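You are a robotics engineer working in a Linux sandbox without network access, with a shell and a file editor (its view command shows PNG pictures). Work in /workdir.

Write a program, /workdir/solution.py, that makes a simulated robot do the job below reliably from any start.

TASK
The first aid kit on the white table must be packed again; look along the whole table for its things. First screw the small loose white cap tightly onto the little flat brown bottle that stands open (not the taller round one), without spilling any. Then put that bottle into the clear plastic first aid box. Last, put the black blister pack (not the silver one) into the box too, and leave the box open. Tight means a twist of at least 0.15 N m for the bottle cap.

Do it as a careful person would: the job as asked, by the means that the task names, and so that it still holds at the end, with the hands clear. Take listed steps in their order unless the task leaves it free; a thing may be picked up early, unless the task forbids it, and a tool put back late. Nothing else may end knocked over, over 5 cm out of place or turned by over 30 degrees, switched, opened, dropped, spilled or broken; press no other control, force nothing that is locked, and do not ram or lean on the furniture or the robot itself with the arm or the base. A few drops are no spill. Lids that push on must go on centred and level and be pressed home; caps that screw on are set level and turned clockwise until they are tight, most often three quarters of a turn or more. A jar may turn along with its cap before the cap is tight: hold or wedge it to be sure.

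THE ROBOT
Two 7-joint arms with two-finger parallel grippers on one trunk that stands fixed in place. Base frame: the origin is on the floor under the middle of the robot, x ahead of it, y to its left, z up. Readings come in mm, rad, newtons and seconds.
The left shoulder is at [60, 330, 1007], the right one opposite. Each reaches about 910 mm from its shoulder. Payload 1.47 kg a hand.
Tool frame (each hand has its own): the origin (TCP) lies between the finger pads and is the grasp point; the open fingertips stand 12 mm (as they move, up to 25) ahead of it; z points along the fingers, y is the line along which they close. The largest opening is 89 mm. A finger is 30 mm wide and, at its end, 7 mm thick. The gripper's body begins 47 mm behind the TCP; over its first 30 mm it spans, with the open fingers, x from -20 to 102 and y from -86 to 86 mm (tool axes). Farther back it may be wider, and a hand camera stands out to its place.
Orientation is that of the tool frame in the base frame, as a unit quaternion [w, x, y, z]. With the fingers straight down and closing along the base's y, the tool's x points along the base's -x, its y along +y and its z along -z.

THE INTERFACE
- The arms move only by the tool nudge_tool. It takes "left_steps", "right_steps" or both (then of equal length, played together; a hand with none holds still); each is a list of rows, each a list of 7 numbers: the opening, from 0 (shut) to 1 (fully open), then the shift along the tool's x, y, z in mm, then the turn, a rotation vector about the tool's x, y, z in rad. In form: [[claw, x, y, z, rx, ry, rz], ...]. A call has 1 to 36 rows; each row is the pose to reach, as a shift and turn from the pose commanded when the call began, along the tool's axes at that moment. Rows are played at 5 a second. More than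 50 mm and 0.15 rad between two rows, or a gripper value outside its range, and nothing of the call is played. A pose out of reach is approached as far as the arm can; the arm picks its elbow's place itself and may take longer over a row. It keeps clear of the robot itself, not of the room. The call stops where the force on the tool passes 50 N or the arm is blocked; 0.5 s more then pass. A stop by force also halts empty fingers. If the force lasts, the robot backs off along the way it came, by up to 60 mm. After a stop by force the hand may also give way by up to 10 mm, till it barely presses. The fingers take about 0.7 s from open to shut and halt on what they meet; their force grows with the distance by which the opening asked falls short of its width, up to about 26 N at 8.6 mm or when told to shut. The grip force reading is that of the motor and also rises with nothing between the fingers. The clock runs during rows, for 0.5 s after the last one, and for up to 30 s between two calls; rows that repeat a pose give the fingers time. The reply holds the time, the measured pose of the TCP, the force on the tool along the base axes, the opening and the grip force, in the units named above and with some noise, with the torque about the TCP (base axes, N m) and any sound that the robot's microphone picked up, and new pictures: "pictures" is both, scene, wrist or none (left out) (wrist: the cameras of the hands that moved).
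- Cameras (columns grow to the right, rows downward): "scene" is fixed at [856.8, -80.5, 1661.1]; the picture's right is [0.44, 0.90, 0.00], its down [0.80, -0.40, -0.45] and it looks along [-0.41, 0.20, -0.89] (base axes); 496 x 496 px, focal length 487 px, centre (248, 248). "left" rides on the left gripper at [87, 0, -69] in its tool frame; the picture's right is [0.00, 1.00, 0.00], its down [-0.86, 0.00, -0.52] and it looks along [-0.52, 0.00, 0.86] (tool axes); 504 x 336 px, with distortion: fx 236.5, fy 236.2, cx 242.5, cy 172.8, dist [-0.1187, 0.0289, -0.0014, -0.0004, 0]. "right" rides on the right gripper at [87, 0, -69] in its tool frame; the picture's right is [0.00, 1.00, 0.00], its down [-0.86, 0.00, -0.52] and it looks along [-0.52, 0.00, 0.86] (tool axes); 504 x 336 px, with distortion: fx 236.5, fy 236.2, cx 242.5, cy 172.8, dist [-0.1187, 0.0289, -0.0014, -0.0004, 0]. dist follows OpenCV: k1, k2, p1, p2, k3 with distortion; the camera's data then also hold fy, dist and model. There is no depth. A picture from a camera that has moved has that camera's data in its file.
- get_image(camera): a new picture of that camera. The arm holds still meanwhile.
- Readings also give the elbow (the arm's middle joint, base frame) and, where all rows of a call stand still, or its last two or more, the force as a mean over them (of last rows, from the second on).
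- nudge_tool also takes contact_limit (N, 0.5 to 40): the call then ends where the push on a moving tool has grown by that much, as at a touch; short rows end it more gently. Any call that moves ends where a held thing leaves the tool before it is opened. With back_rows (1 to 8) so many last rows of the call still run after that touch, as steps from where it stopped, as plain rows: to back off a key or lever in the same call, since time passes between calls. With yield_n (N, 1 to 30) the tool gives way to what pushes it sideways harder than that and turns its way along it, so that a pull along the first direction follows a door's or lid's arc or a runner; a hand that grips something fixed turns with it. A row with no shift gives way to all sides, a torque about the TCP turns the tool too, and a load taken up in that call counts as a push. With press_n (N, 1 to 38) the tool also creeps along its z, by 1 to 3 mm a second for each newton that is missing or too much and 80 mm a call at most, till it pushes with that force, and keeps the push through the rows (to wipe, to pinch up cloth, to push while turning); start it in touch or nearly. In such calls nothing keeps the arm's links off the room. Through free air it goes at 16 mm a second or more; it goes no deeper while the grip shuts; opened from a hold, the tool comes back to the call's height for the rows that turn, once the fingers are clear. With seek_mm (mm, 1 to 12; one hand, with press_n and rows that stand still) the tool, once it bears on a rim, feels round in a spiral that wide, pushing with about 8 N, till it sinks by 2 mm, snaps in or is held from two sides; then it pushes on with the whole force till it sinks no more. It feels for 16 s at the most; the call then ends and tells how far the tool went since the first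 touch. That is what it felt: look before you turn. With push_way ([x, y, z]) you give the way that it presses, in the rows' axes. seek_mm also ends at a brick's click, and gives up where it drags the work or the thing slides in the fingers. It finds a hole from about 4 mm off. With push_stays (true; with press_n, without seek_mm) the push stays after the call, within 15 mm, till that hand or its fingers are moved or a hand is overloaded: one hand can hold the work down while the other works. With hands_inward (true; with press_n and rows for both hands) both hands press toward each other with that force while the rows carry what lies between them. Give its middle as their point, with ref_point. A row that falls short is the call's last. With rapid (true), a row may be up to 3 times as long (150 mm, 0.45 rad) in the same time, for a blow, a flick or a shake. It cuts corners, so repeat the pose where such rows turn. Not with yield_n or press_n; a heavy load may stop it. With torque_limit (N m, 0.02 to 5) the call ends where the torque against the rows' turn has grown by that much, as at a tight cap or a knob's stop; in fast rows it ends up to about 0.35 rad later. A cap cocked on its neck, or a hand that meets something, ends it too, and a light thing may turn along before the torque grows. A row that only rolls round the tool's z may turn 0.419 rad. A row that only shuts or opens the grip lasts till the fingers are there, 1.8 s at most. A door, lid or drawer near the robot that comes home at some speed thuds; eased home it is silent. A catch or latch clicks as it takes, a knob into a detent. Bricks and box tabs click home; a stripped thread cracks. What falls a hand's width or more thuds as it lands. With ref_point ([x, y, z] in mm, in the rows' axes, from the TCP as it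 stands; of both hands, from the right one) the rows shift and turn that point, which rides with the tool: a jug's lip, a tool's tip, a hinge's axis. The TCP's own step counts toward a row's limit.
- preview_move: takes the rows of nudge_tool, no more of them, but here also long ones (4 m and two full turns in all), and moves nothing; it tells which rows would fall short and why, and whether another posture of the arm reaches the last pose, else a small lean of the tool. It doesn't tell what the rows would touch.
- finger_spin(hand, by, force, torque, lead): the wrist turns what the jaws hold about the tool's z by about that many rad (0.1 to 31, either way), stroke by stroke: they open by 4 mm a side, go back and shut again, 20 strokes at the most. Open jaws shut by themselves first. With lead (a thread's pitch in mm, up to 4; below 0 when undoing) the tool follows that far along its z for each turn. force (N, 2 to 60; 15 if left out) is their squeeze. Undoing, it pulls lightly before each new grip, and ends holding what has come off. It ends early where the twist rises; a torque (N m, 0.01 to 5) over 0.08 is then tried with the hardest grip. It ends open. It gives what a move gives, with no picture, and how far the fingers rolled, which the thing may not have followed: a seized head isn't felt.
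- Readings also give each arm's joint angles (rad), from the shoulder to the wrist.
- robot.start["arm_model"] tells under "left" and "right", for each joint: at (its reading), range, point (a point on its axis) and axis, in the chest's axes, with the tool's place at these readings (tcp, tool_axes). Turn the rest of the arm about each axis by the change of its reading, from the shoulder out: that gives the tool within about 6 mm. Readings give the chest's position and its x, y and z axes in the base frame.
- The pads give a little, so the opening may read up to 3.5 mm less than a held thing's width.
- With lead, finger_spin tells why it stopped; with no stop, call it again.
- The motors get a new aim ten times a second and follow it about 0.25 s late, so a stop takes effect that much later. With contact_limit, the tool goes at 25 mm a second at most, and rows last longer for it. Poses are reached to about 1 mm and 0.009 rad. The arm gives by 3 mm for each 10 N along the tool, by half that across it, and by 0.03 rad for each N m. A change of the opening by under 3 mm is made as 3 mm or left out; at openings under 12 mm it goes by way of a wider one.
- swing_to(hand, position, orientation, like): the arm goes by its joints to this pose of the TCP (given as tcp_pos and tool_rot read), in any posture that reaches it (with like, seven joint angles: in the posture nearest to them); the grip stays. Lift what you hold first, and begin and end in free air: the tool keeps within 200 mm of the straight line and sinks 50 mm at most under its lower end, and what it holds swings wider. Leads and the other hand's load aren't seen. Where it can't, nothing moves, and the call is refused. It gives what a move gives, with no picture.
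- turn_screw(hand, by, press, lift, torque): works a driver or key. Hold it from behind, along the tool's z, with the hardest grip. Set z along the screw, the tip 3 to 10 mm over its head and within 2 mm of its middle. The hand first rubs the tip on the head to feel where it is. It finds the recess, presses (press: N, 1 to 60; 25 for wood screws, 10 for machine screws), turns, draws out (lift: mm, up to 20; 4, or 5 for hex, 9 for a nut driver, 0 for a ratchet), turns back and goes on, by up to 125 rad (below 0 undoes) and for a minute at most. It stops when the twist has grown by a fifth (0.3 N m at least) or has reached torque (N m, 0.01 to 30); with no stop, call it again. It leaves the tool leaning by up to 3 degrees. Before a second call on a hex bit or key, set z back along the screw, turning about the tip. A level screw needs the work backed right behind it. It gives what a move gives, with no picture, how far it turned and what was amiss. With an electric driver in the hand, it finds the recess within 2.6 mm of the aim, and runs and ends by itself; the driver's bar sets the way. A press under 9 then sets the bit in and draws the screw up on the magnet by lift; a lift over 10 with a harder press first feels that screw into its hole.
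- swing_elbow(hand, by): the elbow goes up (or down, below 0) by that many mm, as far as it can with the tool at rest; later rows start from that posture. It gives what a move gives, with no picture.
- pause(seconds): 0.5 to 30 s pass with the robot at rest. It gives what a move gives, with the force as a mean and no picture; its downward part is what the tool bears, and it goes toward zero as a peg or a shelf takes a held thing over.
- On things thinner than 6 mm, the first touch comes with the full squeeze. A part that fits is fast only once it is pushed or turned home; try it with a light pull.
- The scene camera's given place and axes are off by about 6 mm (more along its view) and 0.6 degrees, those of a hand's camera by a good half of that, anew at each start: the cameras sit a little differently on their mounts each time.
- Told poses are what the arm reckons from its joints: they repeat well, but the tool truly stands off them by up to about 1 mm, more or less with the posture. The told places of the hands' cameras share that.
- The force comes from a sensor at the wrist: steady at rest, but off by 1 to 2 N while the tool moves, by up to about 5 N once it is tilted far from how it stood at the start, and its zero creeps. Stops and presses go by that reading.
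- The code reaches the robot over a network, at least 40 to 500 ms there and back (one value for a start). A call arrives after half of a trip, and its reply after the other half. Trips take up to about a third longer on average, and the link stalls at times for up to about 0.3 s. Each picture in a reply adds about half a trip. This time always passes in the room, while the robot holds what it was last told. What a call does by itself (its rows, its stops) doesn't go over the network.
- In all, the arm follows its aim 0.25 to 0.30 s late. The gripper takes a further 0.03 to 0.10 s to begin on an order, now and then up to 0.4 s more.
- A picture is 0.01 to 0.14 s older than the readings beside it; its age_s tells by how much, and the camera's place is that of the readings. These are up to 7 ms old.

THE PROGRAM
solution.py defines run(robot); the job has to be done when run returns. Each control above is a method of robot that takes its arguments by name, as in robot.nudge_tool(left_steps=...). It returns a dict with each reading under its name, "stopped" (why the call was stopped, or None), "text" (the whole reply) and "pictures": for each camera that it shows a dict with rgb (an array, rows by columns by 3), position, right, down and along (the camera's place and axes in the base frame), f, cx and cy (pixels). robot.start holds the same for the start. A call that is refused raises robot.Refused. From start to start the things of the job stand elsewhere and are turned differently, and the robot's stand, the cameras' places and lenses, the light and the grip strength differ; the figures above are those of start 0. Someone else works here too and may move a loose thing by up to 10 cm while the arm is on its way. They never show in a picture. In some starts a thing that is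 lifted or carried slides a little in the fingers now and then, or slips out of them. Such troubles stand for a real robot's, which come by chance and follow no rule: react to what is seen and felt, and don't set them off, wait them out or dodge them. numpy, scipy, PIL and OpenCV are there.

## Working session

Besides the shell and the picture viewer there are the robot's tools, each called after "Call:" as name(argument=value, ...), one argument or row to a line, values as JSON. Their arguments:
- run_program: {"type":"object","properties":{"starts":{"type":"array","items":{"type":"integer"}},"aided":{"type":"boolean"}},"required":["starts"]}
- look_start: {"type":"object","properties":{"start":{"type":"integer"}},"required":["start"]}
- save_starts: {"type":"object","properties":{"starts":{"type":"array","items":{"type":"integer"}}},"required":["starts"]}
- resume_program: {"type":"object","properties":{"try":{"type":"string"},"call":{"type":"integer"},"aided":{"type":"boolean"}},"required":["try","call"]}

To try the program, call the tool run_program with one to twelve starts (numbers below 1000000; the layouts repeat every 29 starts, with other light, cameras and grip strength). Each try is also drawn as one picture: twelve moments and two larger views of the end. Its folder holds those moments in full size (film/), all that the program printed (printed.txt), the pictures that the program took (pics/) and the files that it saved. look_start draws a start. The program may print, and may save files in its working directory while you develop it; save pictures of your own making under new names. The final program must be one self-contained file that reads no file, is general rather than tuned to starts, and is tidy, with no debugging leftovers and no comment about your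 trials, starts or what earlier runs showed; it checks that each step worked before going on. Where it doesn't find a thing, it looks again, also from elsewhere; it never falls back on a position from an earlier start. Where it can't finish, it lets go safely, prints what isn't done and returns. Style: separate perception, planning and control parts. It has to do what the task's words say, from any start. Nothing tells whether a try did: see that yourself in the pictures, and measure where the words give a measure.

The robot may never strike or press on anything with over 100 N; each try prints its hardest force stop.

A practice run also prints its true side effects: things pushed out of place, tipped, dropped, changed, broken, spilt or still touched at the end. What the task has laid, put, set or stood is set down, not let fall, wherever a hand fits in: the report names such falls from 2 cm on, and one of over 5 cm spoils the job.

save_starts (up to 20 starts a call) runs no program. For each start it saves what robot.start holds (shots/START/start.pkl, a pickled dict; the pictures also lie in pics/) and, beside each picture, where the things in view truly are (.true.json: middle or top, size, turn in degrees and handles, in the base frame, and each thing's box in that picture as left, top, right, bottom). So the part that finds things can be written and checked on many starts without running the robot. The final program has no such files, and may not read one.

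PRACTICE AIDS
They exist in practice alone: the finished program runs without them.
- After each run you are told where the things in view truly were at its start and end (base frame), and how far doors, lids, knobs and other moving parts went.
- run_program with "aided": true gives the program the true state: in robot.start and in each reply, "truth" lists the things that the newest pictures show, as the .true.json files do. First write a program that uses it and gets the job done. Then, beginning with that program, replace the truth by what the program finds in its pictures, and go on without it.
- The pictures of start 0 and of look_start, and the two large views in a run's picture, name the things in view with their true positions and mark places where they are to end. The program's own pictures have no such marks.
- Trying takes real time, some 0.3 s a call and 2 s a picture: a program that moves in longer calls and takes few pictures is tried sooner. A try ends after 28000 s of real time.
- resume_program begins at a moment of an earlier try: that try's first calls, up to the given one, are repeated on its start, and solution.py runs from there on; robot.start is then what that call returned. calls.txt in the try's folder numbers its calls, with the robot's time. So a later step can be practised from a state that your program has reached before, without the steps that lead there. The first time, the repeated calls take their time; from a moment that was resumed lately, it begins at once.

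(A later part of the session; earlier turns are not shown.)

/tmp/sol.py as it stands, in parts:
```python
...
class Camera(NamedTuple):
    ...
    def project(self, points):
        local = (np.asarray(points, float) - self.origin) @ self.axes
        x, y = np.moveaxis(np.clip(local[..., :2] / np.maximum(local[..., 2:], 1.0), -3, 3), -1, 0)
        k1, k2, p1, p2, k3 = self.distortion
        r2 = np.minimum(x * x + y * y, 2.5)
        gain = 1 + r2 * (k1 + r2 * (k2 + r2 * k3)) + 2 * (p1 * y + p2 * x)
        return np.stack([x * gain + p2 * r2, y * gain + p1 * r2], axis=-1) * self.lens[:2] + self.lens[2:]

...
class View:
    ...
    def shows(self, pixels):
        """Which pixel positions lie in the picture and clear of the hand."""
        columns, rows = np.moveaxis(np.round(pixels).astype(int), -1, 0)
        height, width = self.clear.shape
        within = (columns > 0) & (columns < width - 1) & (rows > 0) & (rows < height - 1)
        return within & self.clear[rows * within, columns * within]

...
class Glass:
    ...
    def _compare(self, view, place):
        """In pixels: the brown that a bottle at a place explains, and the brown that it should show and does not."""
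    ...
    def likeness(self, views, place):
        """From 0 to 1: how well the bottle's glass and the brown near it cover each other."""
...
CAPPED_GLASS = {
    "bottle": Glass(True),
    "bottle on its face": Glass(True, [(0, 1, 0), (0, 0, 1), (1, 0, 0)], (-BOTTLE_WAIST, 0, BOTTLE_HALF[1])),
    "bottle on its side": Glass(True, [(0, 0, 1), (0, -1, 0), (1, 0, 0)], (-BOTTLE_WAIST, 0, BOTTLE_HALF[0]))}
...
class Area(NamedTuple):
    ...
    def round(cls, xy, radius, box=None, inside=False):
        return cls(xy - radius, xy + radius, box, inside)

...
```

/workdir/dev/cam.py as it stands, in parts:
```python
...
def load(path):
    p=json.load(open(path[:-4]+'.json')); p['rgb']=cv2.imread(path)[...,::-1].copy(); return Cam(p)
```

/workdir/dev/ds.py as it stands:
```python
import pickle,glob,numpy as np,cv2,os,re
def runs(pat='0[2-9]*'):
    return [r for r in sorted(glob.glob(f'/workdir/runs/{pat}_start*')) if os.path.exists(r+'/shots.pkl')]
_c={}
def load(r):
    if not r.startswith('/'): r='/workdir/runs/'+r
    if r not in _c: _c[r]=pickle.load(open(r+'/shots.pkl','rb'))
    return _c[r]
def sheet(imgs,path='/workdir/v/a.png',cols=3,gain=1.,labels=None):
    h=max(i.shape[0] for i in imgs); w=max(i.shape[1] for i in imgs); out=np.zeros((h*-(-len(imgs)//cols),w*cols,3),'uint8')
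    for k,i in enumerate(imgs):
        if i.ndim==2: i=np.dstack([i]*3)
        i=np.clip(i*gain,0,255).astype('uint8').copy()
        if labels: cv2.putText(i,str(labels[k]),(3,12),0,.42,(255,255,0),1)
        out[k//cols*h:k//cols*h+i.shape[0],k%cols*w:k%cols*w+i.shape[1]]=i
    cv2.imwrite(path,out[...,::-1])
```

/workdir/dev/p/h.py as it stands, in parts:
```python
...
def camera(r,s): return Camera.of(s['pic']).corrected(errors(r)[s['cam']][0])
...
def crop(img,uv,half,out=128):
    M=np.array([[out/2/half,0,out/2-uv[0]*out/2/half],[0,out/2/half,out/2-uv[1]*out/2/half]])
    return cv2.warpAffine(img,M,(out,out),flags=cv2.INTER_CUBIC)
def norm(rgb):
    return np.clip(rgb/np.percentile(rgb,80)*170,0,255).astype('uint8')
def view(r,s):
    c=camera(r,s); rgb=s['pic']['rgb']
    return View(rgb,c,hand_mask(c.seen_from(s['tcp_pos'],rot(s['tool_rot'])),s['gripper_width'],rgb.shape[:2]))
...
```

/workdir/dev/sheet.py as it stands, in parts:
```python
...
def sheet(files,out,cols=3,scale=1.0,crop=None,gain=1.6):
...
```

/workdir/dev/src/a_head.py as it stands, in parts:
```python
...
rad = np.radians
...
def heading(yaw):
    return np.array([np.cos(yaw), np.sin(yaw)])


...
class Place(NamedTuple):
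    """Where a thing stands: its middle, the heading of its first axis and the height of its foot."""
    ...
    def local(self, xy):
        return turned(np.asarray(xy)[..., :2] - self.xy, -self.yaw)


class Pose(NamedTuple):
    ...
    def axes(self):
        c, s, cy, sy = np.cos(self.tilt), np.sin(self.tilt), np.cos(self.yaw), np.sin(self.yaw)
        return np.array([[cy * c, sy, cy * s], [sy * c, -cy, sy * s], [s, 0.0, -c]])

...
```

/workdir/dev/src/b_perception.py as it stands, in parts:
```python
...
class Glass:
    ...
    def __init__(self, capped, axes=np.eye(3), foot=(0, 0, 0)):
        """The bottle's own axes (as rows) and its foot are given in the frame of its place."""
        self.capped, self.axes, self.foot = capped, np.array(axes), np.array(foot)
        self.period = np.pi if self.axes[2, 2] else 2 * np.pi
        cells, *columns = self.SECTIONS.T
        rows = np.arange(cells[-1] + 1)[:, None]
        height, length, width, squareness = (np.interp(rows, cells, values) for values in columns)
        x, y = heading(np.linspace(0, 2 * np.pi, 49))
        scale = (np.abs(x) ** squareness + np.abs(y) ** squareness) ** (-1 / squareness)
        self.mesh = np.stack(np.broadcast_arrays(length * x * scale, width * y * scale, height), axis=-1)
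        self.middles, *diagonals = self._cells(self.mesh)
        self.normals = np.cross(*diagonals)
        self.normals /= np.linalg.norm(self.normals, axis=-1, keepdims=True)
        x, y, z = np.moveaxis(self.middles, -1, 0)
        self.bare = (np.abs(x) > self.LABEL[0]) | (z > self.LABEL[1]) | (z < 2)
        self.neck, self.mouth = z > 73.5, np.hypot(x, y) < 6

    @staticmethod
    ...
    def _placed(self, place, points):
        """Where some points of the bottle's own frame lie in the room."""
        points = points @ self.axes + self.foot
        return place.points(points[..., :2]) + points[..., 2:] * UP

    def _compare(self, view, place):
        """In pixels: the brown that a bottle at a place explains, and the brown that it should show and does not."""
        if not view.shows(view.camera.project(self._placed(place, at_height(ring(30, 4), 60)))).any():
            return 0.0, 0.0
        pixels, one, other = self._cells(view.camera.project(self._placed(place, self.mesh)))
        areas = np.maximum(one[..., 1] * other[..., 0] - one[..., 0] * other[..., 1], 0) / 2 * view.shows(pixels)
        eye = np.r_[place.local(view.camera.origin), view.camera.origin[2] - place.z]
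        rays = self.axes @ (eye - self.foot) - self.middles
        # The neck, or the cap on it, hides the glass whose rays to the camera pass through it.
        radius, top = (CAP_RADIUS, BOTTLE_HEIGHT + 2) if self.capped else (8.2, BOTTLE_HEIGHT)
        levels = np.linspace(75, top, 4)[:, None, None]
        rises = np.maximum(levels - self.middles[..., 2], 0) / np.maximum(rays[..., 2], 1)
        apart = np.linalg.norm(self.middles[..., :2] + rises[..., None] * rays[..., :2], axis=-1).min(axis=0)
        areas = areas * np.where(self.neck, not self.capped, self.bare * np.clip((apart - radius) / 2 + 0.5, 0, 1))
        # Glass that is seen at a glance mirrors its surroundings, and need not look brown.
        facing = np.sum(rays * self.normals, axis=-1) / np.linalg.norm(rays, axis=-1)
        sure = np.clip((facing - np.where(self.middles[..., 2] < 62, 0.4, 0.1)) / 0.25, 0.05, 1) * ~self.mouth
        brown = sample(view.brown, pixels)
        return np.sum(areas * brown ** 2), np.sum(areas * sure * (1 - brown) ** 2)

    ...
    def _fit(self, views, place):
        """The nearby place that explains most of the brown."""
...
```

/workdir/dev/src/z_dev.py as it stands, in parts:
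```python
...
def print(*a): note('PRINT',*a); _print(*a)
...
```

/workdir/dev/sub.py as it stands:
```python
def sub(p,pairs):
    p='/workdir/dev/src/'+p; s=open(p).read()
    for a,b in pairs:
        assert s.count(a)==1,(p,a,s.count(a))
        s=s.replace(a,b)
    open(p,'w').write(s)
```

Call:
run_program(
  starts=[210,211,212,213,214,215],
  aided=true,
)

```text
start 210: the program ran to its end; ended at 378 s after 201 calls; force stops 0; side effects: none; picture: runs/039_start210/film.png
truly, at the start (base frame, mm): antiseptic bottle middle [540.0, -202.0, 773.0], turned -127.0 degrees; first aid box middle [686.0, 211.0, 770.0], turned 1.0 degrees; blister pack middle [495.0, 320.0, 732.0], turned -126.0 degrees; bottle cap middle [560.0, -110.0, 737.0], turned 0.0 degrees; contents list middle [535.0, -345.0, 731.0], its own corners [[488.0, -422.0, 730.0], [593.0, -415.0, 730.0], [582.0, -268.0, 730.0], [478.0, -275.0, 731.0]], 100% lying open; surgical tape roll middle [639.0, 130.0, 757.0], turned 90.0 degrees; blister pack middle [645.0, -310.0, 732.0], turned 14.0 degrees
truly, at the end (base frame, mm): antiseptic bottle middle [725.0, 138.0, 779.0], turned 1.0 degrees; first aid box middle [686.0, 211.0, 770.0], turned 1.0 degrees; blister pack middle [711.0, 212.0, 738.0], turned -93.0 degrees; contents list middle [535.0, -345.0, 731.0], its own corners [[488.0, -422.0, 730.0], [593.0, -415.0, 730.0], [582.0, -268.0, 730.0], [478.0, -275.0, 731.0]], 100% lying open; rubber stamp middle [500.0, -525.0, 769.0], turned 80.0 degrees; blister pack middle [645.0, -310.0, 732.0], turned 14.0 degrees; gauze bandage middle [644.0, 217.0, 751.0]; tweezer arm middle [657.0, -391.0, 735.0], turned to -0.0 degrees (shut 0.0, open 2.0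); cotton wool roll middle [687.0, 288.0, 753.0]; hand gel pump bottle middle [510.0, -615.0, 818.0], turned 100.0 degrees; inspection card middle [605.0, -485.0, 730.0], its own corners [[552.0, -528.0, 730.0], [662.0, -522.0, 730.0], [658.0, -442.0, 730.0], [548.0, -448.0, 730.0]], 100% lying open; tweezers middle [650.0, -390.0, 732.0], turned 84.0 degrees; surgical tape roll middle [639.0, 130.0, 757.0], turned 90.0 degrees; Monday lid middle [722.0, -322.0, 754.0], turned to -0.0 degrees (shut 0.0, open 125.0); medicine bottle middle [605.0, -590.0, 798.0], turned 80.0 degrees; bottle cap middle [725.0, 138.0, 819.0], turned 77.0 degrees
truly, parts that move: hand gel pump bottle pump slides from 0 (shut) to 13 (open) mm: -0 at the start, -0 to -0 on the way, -0 at the end; tweezer arm turns from 0 (shut) to 2 (open) degrees: -0 at the start, -0 to -0 on the way, -0 at the end; Monday lid turns from 0 (shut) to 125 (open) degrees: -0 at the start, -0 to -0 on the way, -0 at the end; Tuesday lid turns from 0 (shut) to 125 (open) degrees: -0 at the start, -0 to -0 on the way, -0 at the end; Wednesday lid turns from 0 (shut) to 125 (open) degrees: -0 at the start, -0 to -0 on the way, -0 at the end; Thursday lid turns from 0 (shut) to 125 (open) degrees: -0 at the start, -0 to -0 on the way, -0 at the end; Friday lid turns from 0 (shut) to 125 (open) degrees: -0 at the start, -0 to -0 on the way, -0 at the end; Saturday lid turns from 0 (shut) to 125 (open) degrees: -0 at the start, -0 to -0 on the way, -0 at the end
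The cap is tight: 0.27 N m after 355 degrees.
Attempt 1: the flat brown bottle slipped out of the fingers.
The kit is packed.

start 211: the program ran to its end; ended at 420 s after 197 calls; force stops 0; side effects: none; picture: runs/039_start211/film.png
truly, at the start (base frame, mm): antiseptic bottle middle [599.0, 179.0, 773.0], turned 52.0 degrees; first aid box middle [786.0, 211.0, 770.0], turned 1.0 degrees; blister pack middle [686.0, 426.0, 732.0], turned -62.0 degrees; bottle cap middle [660.0, -110.0, 737.0], turned 0.0 degrees; surgical tape roll middle [739.0, 130.0, 757.0], turned 90.0 degrees
truly, at the end (base frame, mm): antiseptic bottle middle [825.0, 141.0, 779.0], turned -179.0 degrees; first aid box middle [786.0, 211.0, 770.0], turned 1.0 degrees; blister pack middle [813.0, 213.0, 738.0], turned -88.0 degrees; contents list middle [635.0, -345.0, 731.0], its own corners [[588.0, -422.0, 730.0], [693.0, -415.0, 730.0], [682.0, -268.0, 730.0], [578.0, -275.0, 731.0]], 100% lying open; blister pack middle [745.0, -310.0, 732.0], turned 14.0 degrees; gauze bandage middle [744.0, 217.0, 751.0]; cotton wool roll middle [787.0, 288.0, 753.0]; surgical tape roll middle [739.0, 130.0, 757.0], turned 90.0 degrees
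truly, parts that move: tweezer arm turns from 0 (shut) to 2 (open) degrees: -0 at the start, -0 to -0 on the way, -0 at the end; Monday lid turns from 0 (shut) to 125 (open) degrees: -0 at the start, -0 to -0 on the way, -0 at the end; Tuesday lid turns from 0 (shut) to 125 (open) degrees: -0 at the start, -0 to -0 on the way, -0 at the end; Wednesday lid turns from 0 (shut) to 125 (open) degrees: -0 at the start, -0 to -0 on the way, -0 at the end; Thursday lid turns from 0 (shut) to 125 (open) degrees: -0 at the start, -0 to -0 on the way, -0 at the end; Friday lid turns from 0 (shut) to 125 (open) degrees: -0 at the start, -0 to -0 on the way, -0 at the end
The cap is tight: 0.28 N m after 355 degrees.
Attempt 1: the flat brown bottle slipped out of the fingers.
The kit is packed.

start 212: the program ran to its end; ended at 459 s after 213 calls; force stops 0; side effects: none; picture: runs/039_start212/film.png
truly, at the start (base frame, mm): antiseptic bottle middle [632.0, -173.0, 773.0], turned -13.0 degrees; first aid box middle [536.0, 211.0, 770.0], turned 1.0 degrees; blister pack middle [363.0, 403.0, 732.0], turned 61.0 degrees; surgical tape roll middle [489.0, 130.0, 757.0], turned 90.0 degrees; gauze bandage middle [494.0, 217.0, 751.0]; bottle cap middle [410.0, -110.0, 737.0], turned 0.0 degrees; crepe bandage middle [580.0, 48.0, 750.0]; first aid lid middle [536.0, 210.0, 736.0], turned -179.0 degrees; cotton wool roll middle [537.0, 288.0, 753.0]; contents list middle [385.0, -345.0, 731.0], its own corners [[338.0, -422.0, 730.0], [443.0, -415.0, 730.0], [432.0, -268.0, 730.0], [328.0, -275.0, 731.0]], 100% lying open; blister pack middle [495.0, -310.0, 732.0], turned 14.0 degrees
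truly, at the end (base frame, mm): antiseptic bottle middle [744.0, 61.0, 744.0], turned -23.0 degrees; first aid box middle [536.0, 211.0, 770.0], turned 1.0 degrees; blister pack middle [363.0, 403.0, 732.0], turned 61.0 degrees; cotton wool roll middle [537.0, 288.0, 753.0]; contents list middle [385.0, -345.0, 731.0], its own corners [[338.0, -422.0, 730.0], [443.0, -415.0, 730.0], [432.0, -268.0, 730.0], [328.0, -275.0, 731.0]], 100% lying open; blister pack middle [495.0, -310.0, 732.0], turned 14.0 degrees; gauze bandage middle [494.0, 217.0, 751.0]; Monday lid middle [572.0, -322.0, 754.0], turned to -0.0 degrees (shut 0.0, open 125.0); tweezer arm middle [507.0, -391.0, 735.0], turned to -0.0 degrees (shut 0.0, open 2.0); tweezers middle [500.0, -390.0, 732.0], turned 84.0 degrees; lid middle [455.0, -590.0, 859.0], turned 80.0 degrees; Tuesday lid middle [598.0, -321.0, 754.0], turned to -0.0 degrees (shut 0.0, open 125.0); first aid lid middle [536.0, 210.0, 736.0], turned -179.0 degrees; hand gel pump bottle pump middle [362.0, -625.0, 928.0], slid to -0.0 (shut 0.0, open 13.0); Wednesday lid middle [624.0, -320.0, 754.0], turned to -0.0 degrees (shut 0.0, open 125.0); surgical tape roll middle [489.0, 130.0, 757.0], turned 90.0 degrees
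truly, parts that move: Monday lid turns from 0 (shut) to 125 (open) degrees: -0 at the start, -0 to -0 on the way, -0 at the end; tweezer arm turns from 0 (shut) to 2 (open) degrees: -0 at the start, -0 to -0 on the way, -0 at the end; Tuesday lid turns from 0 (shut) to 125 (open) degrees: -0 at the start, -0 to -0 on the way, -0 at the end; Wednesday lid turns from 0 (shut) to 125 (open) degrees: -0 at the start, -0 to -0 on the way, -0 at the end; Thursday lid turns from 0 (shut) to 125 (open) degrees: -0 at the start, -0 to -0 on the way, -0 at the end; Saturday lid turns from 0 (shut) to 125 (open) degrees: -0 at the start, -0 to -0 on the way, -0 at the end; Sunday lid turns from 0 (shut) to 125 (open) degrees: -0 at the start, -0 to -0 on the way, -0 at the end; Friday lid turns from 0 (shut) to 125 (open) degrees: -0 at the start, -0 to -0 on the way, -0 at the end
The cap is tight: 0.24 N m after 352 degrees.
Attempt 1: the flat brown bottle slipped out of the fingers.
Attempt 2: the fallen bottle is not where it was.
Attempt 3: the fallen bottle is not where it was.
Attempt 4: the fallen bottle is not where it was.
Attempt 5: the fallen bottle is not where it was.
Attempt 6: the fallen bottle is not where it was.
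Not done: put the bottle into the box; put the black blister pack into the box.

start 213: the program ran to its end; ended at 615 s after 264 calls; force stops 0; side effects: none; picture: runs/039_start213/film.png
truly, at the start (base frame, mm): antiseptic bottle middle [589.0, 45.0, 773.0], turned 63.0 degrees; first aid box middle [786.0, 261.0, 770.0], turned 1.0 degrees; blister pack middle [686.0, 478.0, 732.0], turned -67.0 degrees; gauze bandage middle [744.0, 267.0, 751.0]; surgical tape roll middle [739.0, 180.0, 757.0], turned 90.0 degrees; cotton wool roll middle [787.0, 338.0, 753.0]; first aid lid middle [786.0, 260.0, 736.0], turned -179.0 degrees; bottle cap middle [660.0, -60.0, 737.0], turned 0.0 degrees
truly, at the end (base frame, mm): antiseptic bottle middle [618.0, 141.0, 744.0], turned -142.0 degrees; first aid box middle [786.0, 261.0, 770.0], turned 1.0 degrees; blister pack middle [686.0, 478.0, 732.0], turned -67.0 degrees; bottle cap middle [593.0, 173.0, 744.0], turned 38.0 degrees; contents list middle [635.0, -295.0, 731.0], its own corners [[588.0, -372.0, 730.0], [693.0, -365.0, 730.0], [682.0, -218.0, 730.0], [578.0, -225.0, 731.0]], 100% lying open; hand gel pump bottle middle [610.0, -565.0, 818.0], turned 100.0 degrees; inspection card middle [705.0, -435.0, 730.0], its own corners [[652.0, -478.0, 730.0], [762.0, -472.0, 730.0], [758.0, -392.0, 730.0], [648.0, -398.0, 730.0]], 100% lying open; gauze bandage middle [744.0, 267.0, 751.0]; surgical tape roll middle [739.0, 180.0, 757.0], turned 90.0 degrees; blister pack middle [745.0, -260.0, 732.0], turned 14.0 degrees; tweezer arm middle [757.0, -341.0, 735.0], turned to -0.0 degrees (shut 0.0, open 2.0); tweezers middle [750.0, -340.0, 732.0], turned 84.0 degrees; cotton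 wool roll middle [787.0, 338.0, 753.0]
truly, parts that move: tweezer arm turns from 0 (shut) to 2 (open) degrees: -0 at the start, -0 to -0 on the way, -0 at the end; Monday lid turns from 0 (shut) to 125 (open) degrees: -0 at the start, -0 to -0 on the way, -0 at the end; Tuesday lid turns from 0 (shut) to 125 (open) degrees: -0 at the start, -0 to -0 on the way, -0 at the end; Wednesday lid turns from 0 (shut) to 125 (open) degrees: -0 at the start, -0 to -0 on the way, -0 at the end; Thursday lid turns from 0 (shut) to 125 (open) degrees: -0 at the start, -0 to -0 on the way, -0 at the end; Friday lid turns from 0 (shut) to 125 (open) degrees: -0 at the start, -0 to -0 on the way, -0 at the end; Saturday lid turns from 0 (shut) to 125 (open) degrees: -0 at the start, -0 to -0 on the way, -0 at the end; hand gel pump bottle pump slides from 0 (shut) to 13 (open) mm: -0 at the start, -0 to -0 on the way, -0 at the end
The cap is tight: 0.26 N m after 353 degrees.
Attempt 1: the flat brown bottle slipped out of the fingers.
Attempt 2: the flat brown bottle could not be found.
Attempt 3: the flat brown bottle could not be found.
Attempt 4: the flat brown bottle could not be found.
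Attempt 5: the flat brown bottle could not be found.
Attempt 6: the flat brown bottle could not be found.
Not done: put the bottle into the box; put the black blister pack into the box.

start 214: the program ran to its end; ended at 625 s after 265 calls; force stops 0; side effects: none; picture: runs/039_start214/film.png
truly, at the start (base frame, mm): antiseptic bottle middle [546.0, 108.0, 773.0], turned 72.0 degrees; first aid box middle [736.0, 211.0, 770.0], turned 1.0 degrees; blister pack middle [582.0, 365.0, 732.0], turned 117.0 degrees; cotton wool roll middle [737.0, 288.0, 753.0]; gauze bandage middle [694.0, 217.0, 751.0]; bottle cap middle [610.0, -110.0, 737.0], turned 0.0 degrees; surgical tape roll middle [689.0, 130.0, 757.0], turned 90.0 degrees; first aid lid middle [736.0, 210.0, 736.0], turned -179.0 degrees
truly, at the end (base frame, mm): antiseptic bottle middle [636.0, 99.0, 750.0], turned 173.0 degrees; first aid box middle [736.0, 211.0, 770.0], turned 1.0 degrees; blister pack middle [582.0, 365.0, 732.0], turned 117.0 degrees; contents list middle [585.0, -345.0, 731.0], its own corners [[538.0, -422.0, 730.0], [643.0, -415.0, 730.0], [632.0, -268.0, 730.0], [528.0, -275.0, 731.0]], 100% lying open; rubber stamp middle [550.0, -525.0, 769.0], turned 80.0 degrees; bottle cap middle [641.0, 139.0, 750.0], turned -7.0 degrees; hand gel pump bottle middle [560.0, -615.0, 818.0], turned 100.0 degrees; blister pack middle [695.0, -310.0, 732.0], turned 14.0 degrees; gauze bandage middle [694.0, 217.0, 751.0]; cotton wool roll middle [737.0, 288.0, 753.0]; surgical tape roll middle [689.0, 131.0, 757.0], turned 90.0 degrees; first aid lid middle [736.0, 211.0, 736.0], turned -179.0 degrees
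truly, parts that move: tweezer arm turns from 0 (shut) to 2 (open) degrees: -0 at the start, -0 to -0 on the way, -0 at the end; Sunday lid turns from 0 (shut) to 125 (open) degrees: -0 at the start, -0 to -0 on the way, -0 at the end; Monday lid turns from 0 (shut) to 125 (open) degrees: -0 at the start, -0 to -0 on the way, -0 at the end; Tuesday lid turns from 0 (shut) to 125 (open) degrees: -0 at the start, -0 to -0 on the way, -0 at the end; Wednesday lid turns from 0 (shut) to 125 (open) degrees: -0 at the start, -0 to -0 on the way, -0 at the end; Thursday lid turns from 0 (shut) to 125 (open) degrees: -0 at the start, -0 to -0 on the way, -0 at the end; Friday lid turns from 0 (shut) to 125 (open) degrees: -0 at the start, -0 to -0 on the way, -0 at the end; Saturday lid turns from 0 (shut) to 125 (open) degrees: -0 at the start, -0 to -0 on the way, -0 at the end
The cap is tight: 0.23 N m after 350 degrees.
Attempt 1: the flat brown bottle slipped out of the fingers.
Attempt 2: the flat brown bottle could not be found.
Attempt 3: the flat brown bottle could not be found.
Attempt 4: the flat brown bottle could not be found.
Attempt 5: the flat brown bottle could not be found.
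Attempt 6: the flat brown bottle could not be found.
Not done: put the bottle into the box; put the black blister pack into the box.

start 215: the program ran to its end; ended at 435 s after 208 calls; force stops 0; side effects: none; picture: runs/039_start215/film.png
truly, at the start (base frame, mm): antiseptic bottle middle [518.0, 123.0, 773.0], turned 92.0 degrees; first aid box middle [636.0, 211.0, 770.0], turned 1.0 degrees; blister pack middle [455.0, 396.0, 732.0], turned 61.0 degrees; bottle cap middle [510.0, -110.0, 737.0], turned 0.0 degrees; gauze bandage middle [594.0, 217.0, 751.0]; surgical tape roll middle [589.0, 130.0, 757.0], turned 90.0 degrees; cotton wool roll middle [637.0, 288.0, 753.0]; first aid lid middle [636.0, 210.0, 736.0], turned -179.0 degrees
truly, at the end (base frame, mm): antiseptic bottle middle [675.0, 136.0, 779.0], turned -179.0 degrees; first aid box middle [636.0, 211.0, 770.0], turned 1.0 degrees; blister pack middle [658.0, 208.0, 738.0], turned 91.0 degrees; contents list middle [485.0, -345.0, 731.0], its own corners [[438.0, -422.0, 730.0], [543.0, -415.0, 730.0], [532.0, -268.0, 730.0], [428.0, -275.0, 731.0]], 100% lying open; blister pack middle [595.0, -310.0, 732.0], turned 14.0 degrees; gauze bandage middle [594.0, 217.0, 751.0]; rubber stamp middle [450.0, -525.0, 769.0], turned 80.0 degrees; cotton wool roll middle [637.0, 288.0, 753.0]; tweezer arm middle [607.0, -391.0, 735.0], turned to -0.0 degrees (shut 0.0, open 2.0); inspection card middle [555.0, -485.0, 730.0], its own corners [[502.0, -528.0, 730.0], [612.0, -522.0, 730.0], [608.0, -442.0, 730.0], [498.0, -448.0, 730.0]], 100% lying open; surgical tape roll middle [589.0, 130.0, 757.0], turned 90.0 degrees; bottle cap middle [675.0, 136.0,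 819.0], turned 64.0 degrees; hand gel pump bottle middle [460.0, -615.0, 818.0], turned 100.0 degrees; first aid lid middle [636.0, 210.0, 736.0], turned -179.0 degrees; medicine bottle middle [555.0, -590.0, 798.0], turned 80.0 degrees; wipe sachet middle [744.0, 307.0, 732.0]
truly, parts that move: tweezer arm turns from 0 (shut) to 2 (open) degrees: -0 at the start, -0 to -0 on the way, -0 at the end; Monday lid turns from 0 (shut) to 125 (open) degrees: -0 at the start, -0 to -0 on the way, -0 at the end; Tuesday lid turns from 0 (shut) to 125 (open) degrees: -0 at the start, -0 to -0 on the way, -0 at the end; Wednesday lid turns from 0 (shut) to 125 (open) degrees: -0 at the start, -0 to -0 on the way, -0 at the end; Thursday lid turns from 0 (shut) to 125 (open) degrees: -0 at the start, -0 to -0 on the way, -0 at the end; Friday lid turns from 0 (shut) to 125 (open) degrees: -0 at the start, -0 to -0 on the way, -0 at the end; Saturday lid turns from 0 (shut) to 125 (open) degrees: -0 at the start, -0 to -0 on the way, -0 at the end; Sunday lid turns from 0 (shut) to 125 (open) degrees: -0 at the start, -0 to -0 on the way, -0 at the end
The cap is tight: 0.25 N m after 354 degrees.
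Attempt 1: the flat brown bottle slipped out of the fingers.
The kit is packed.
```

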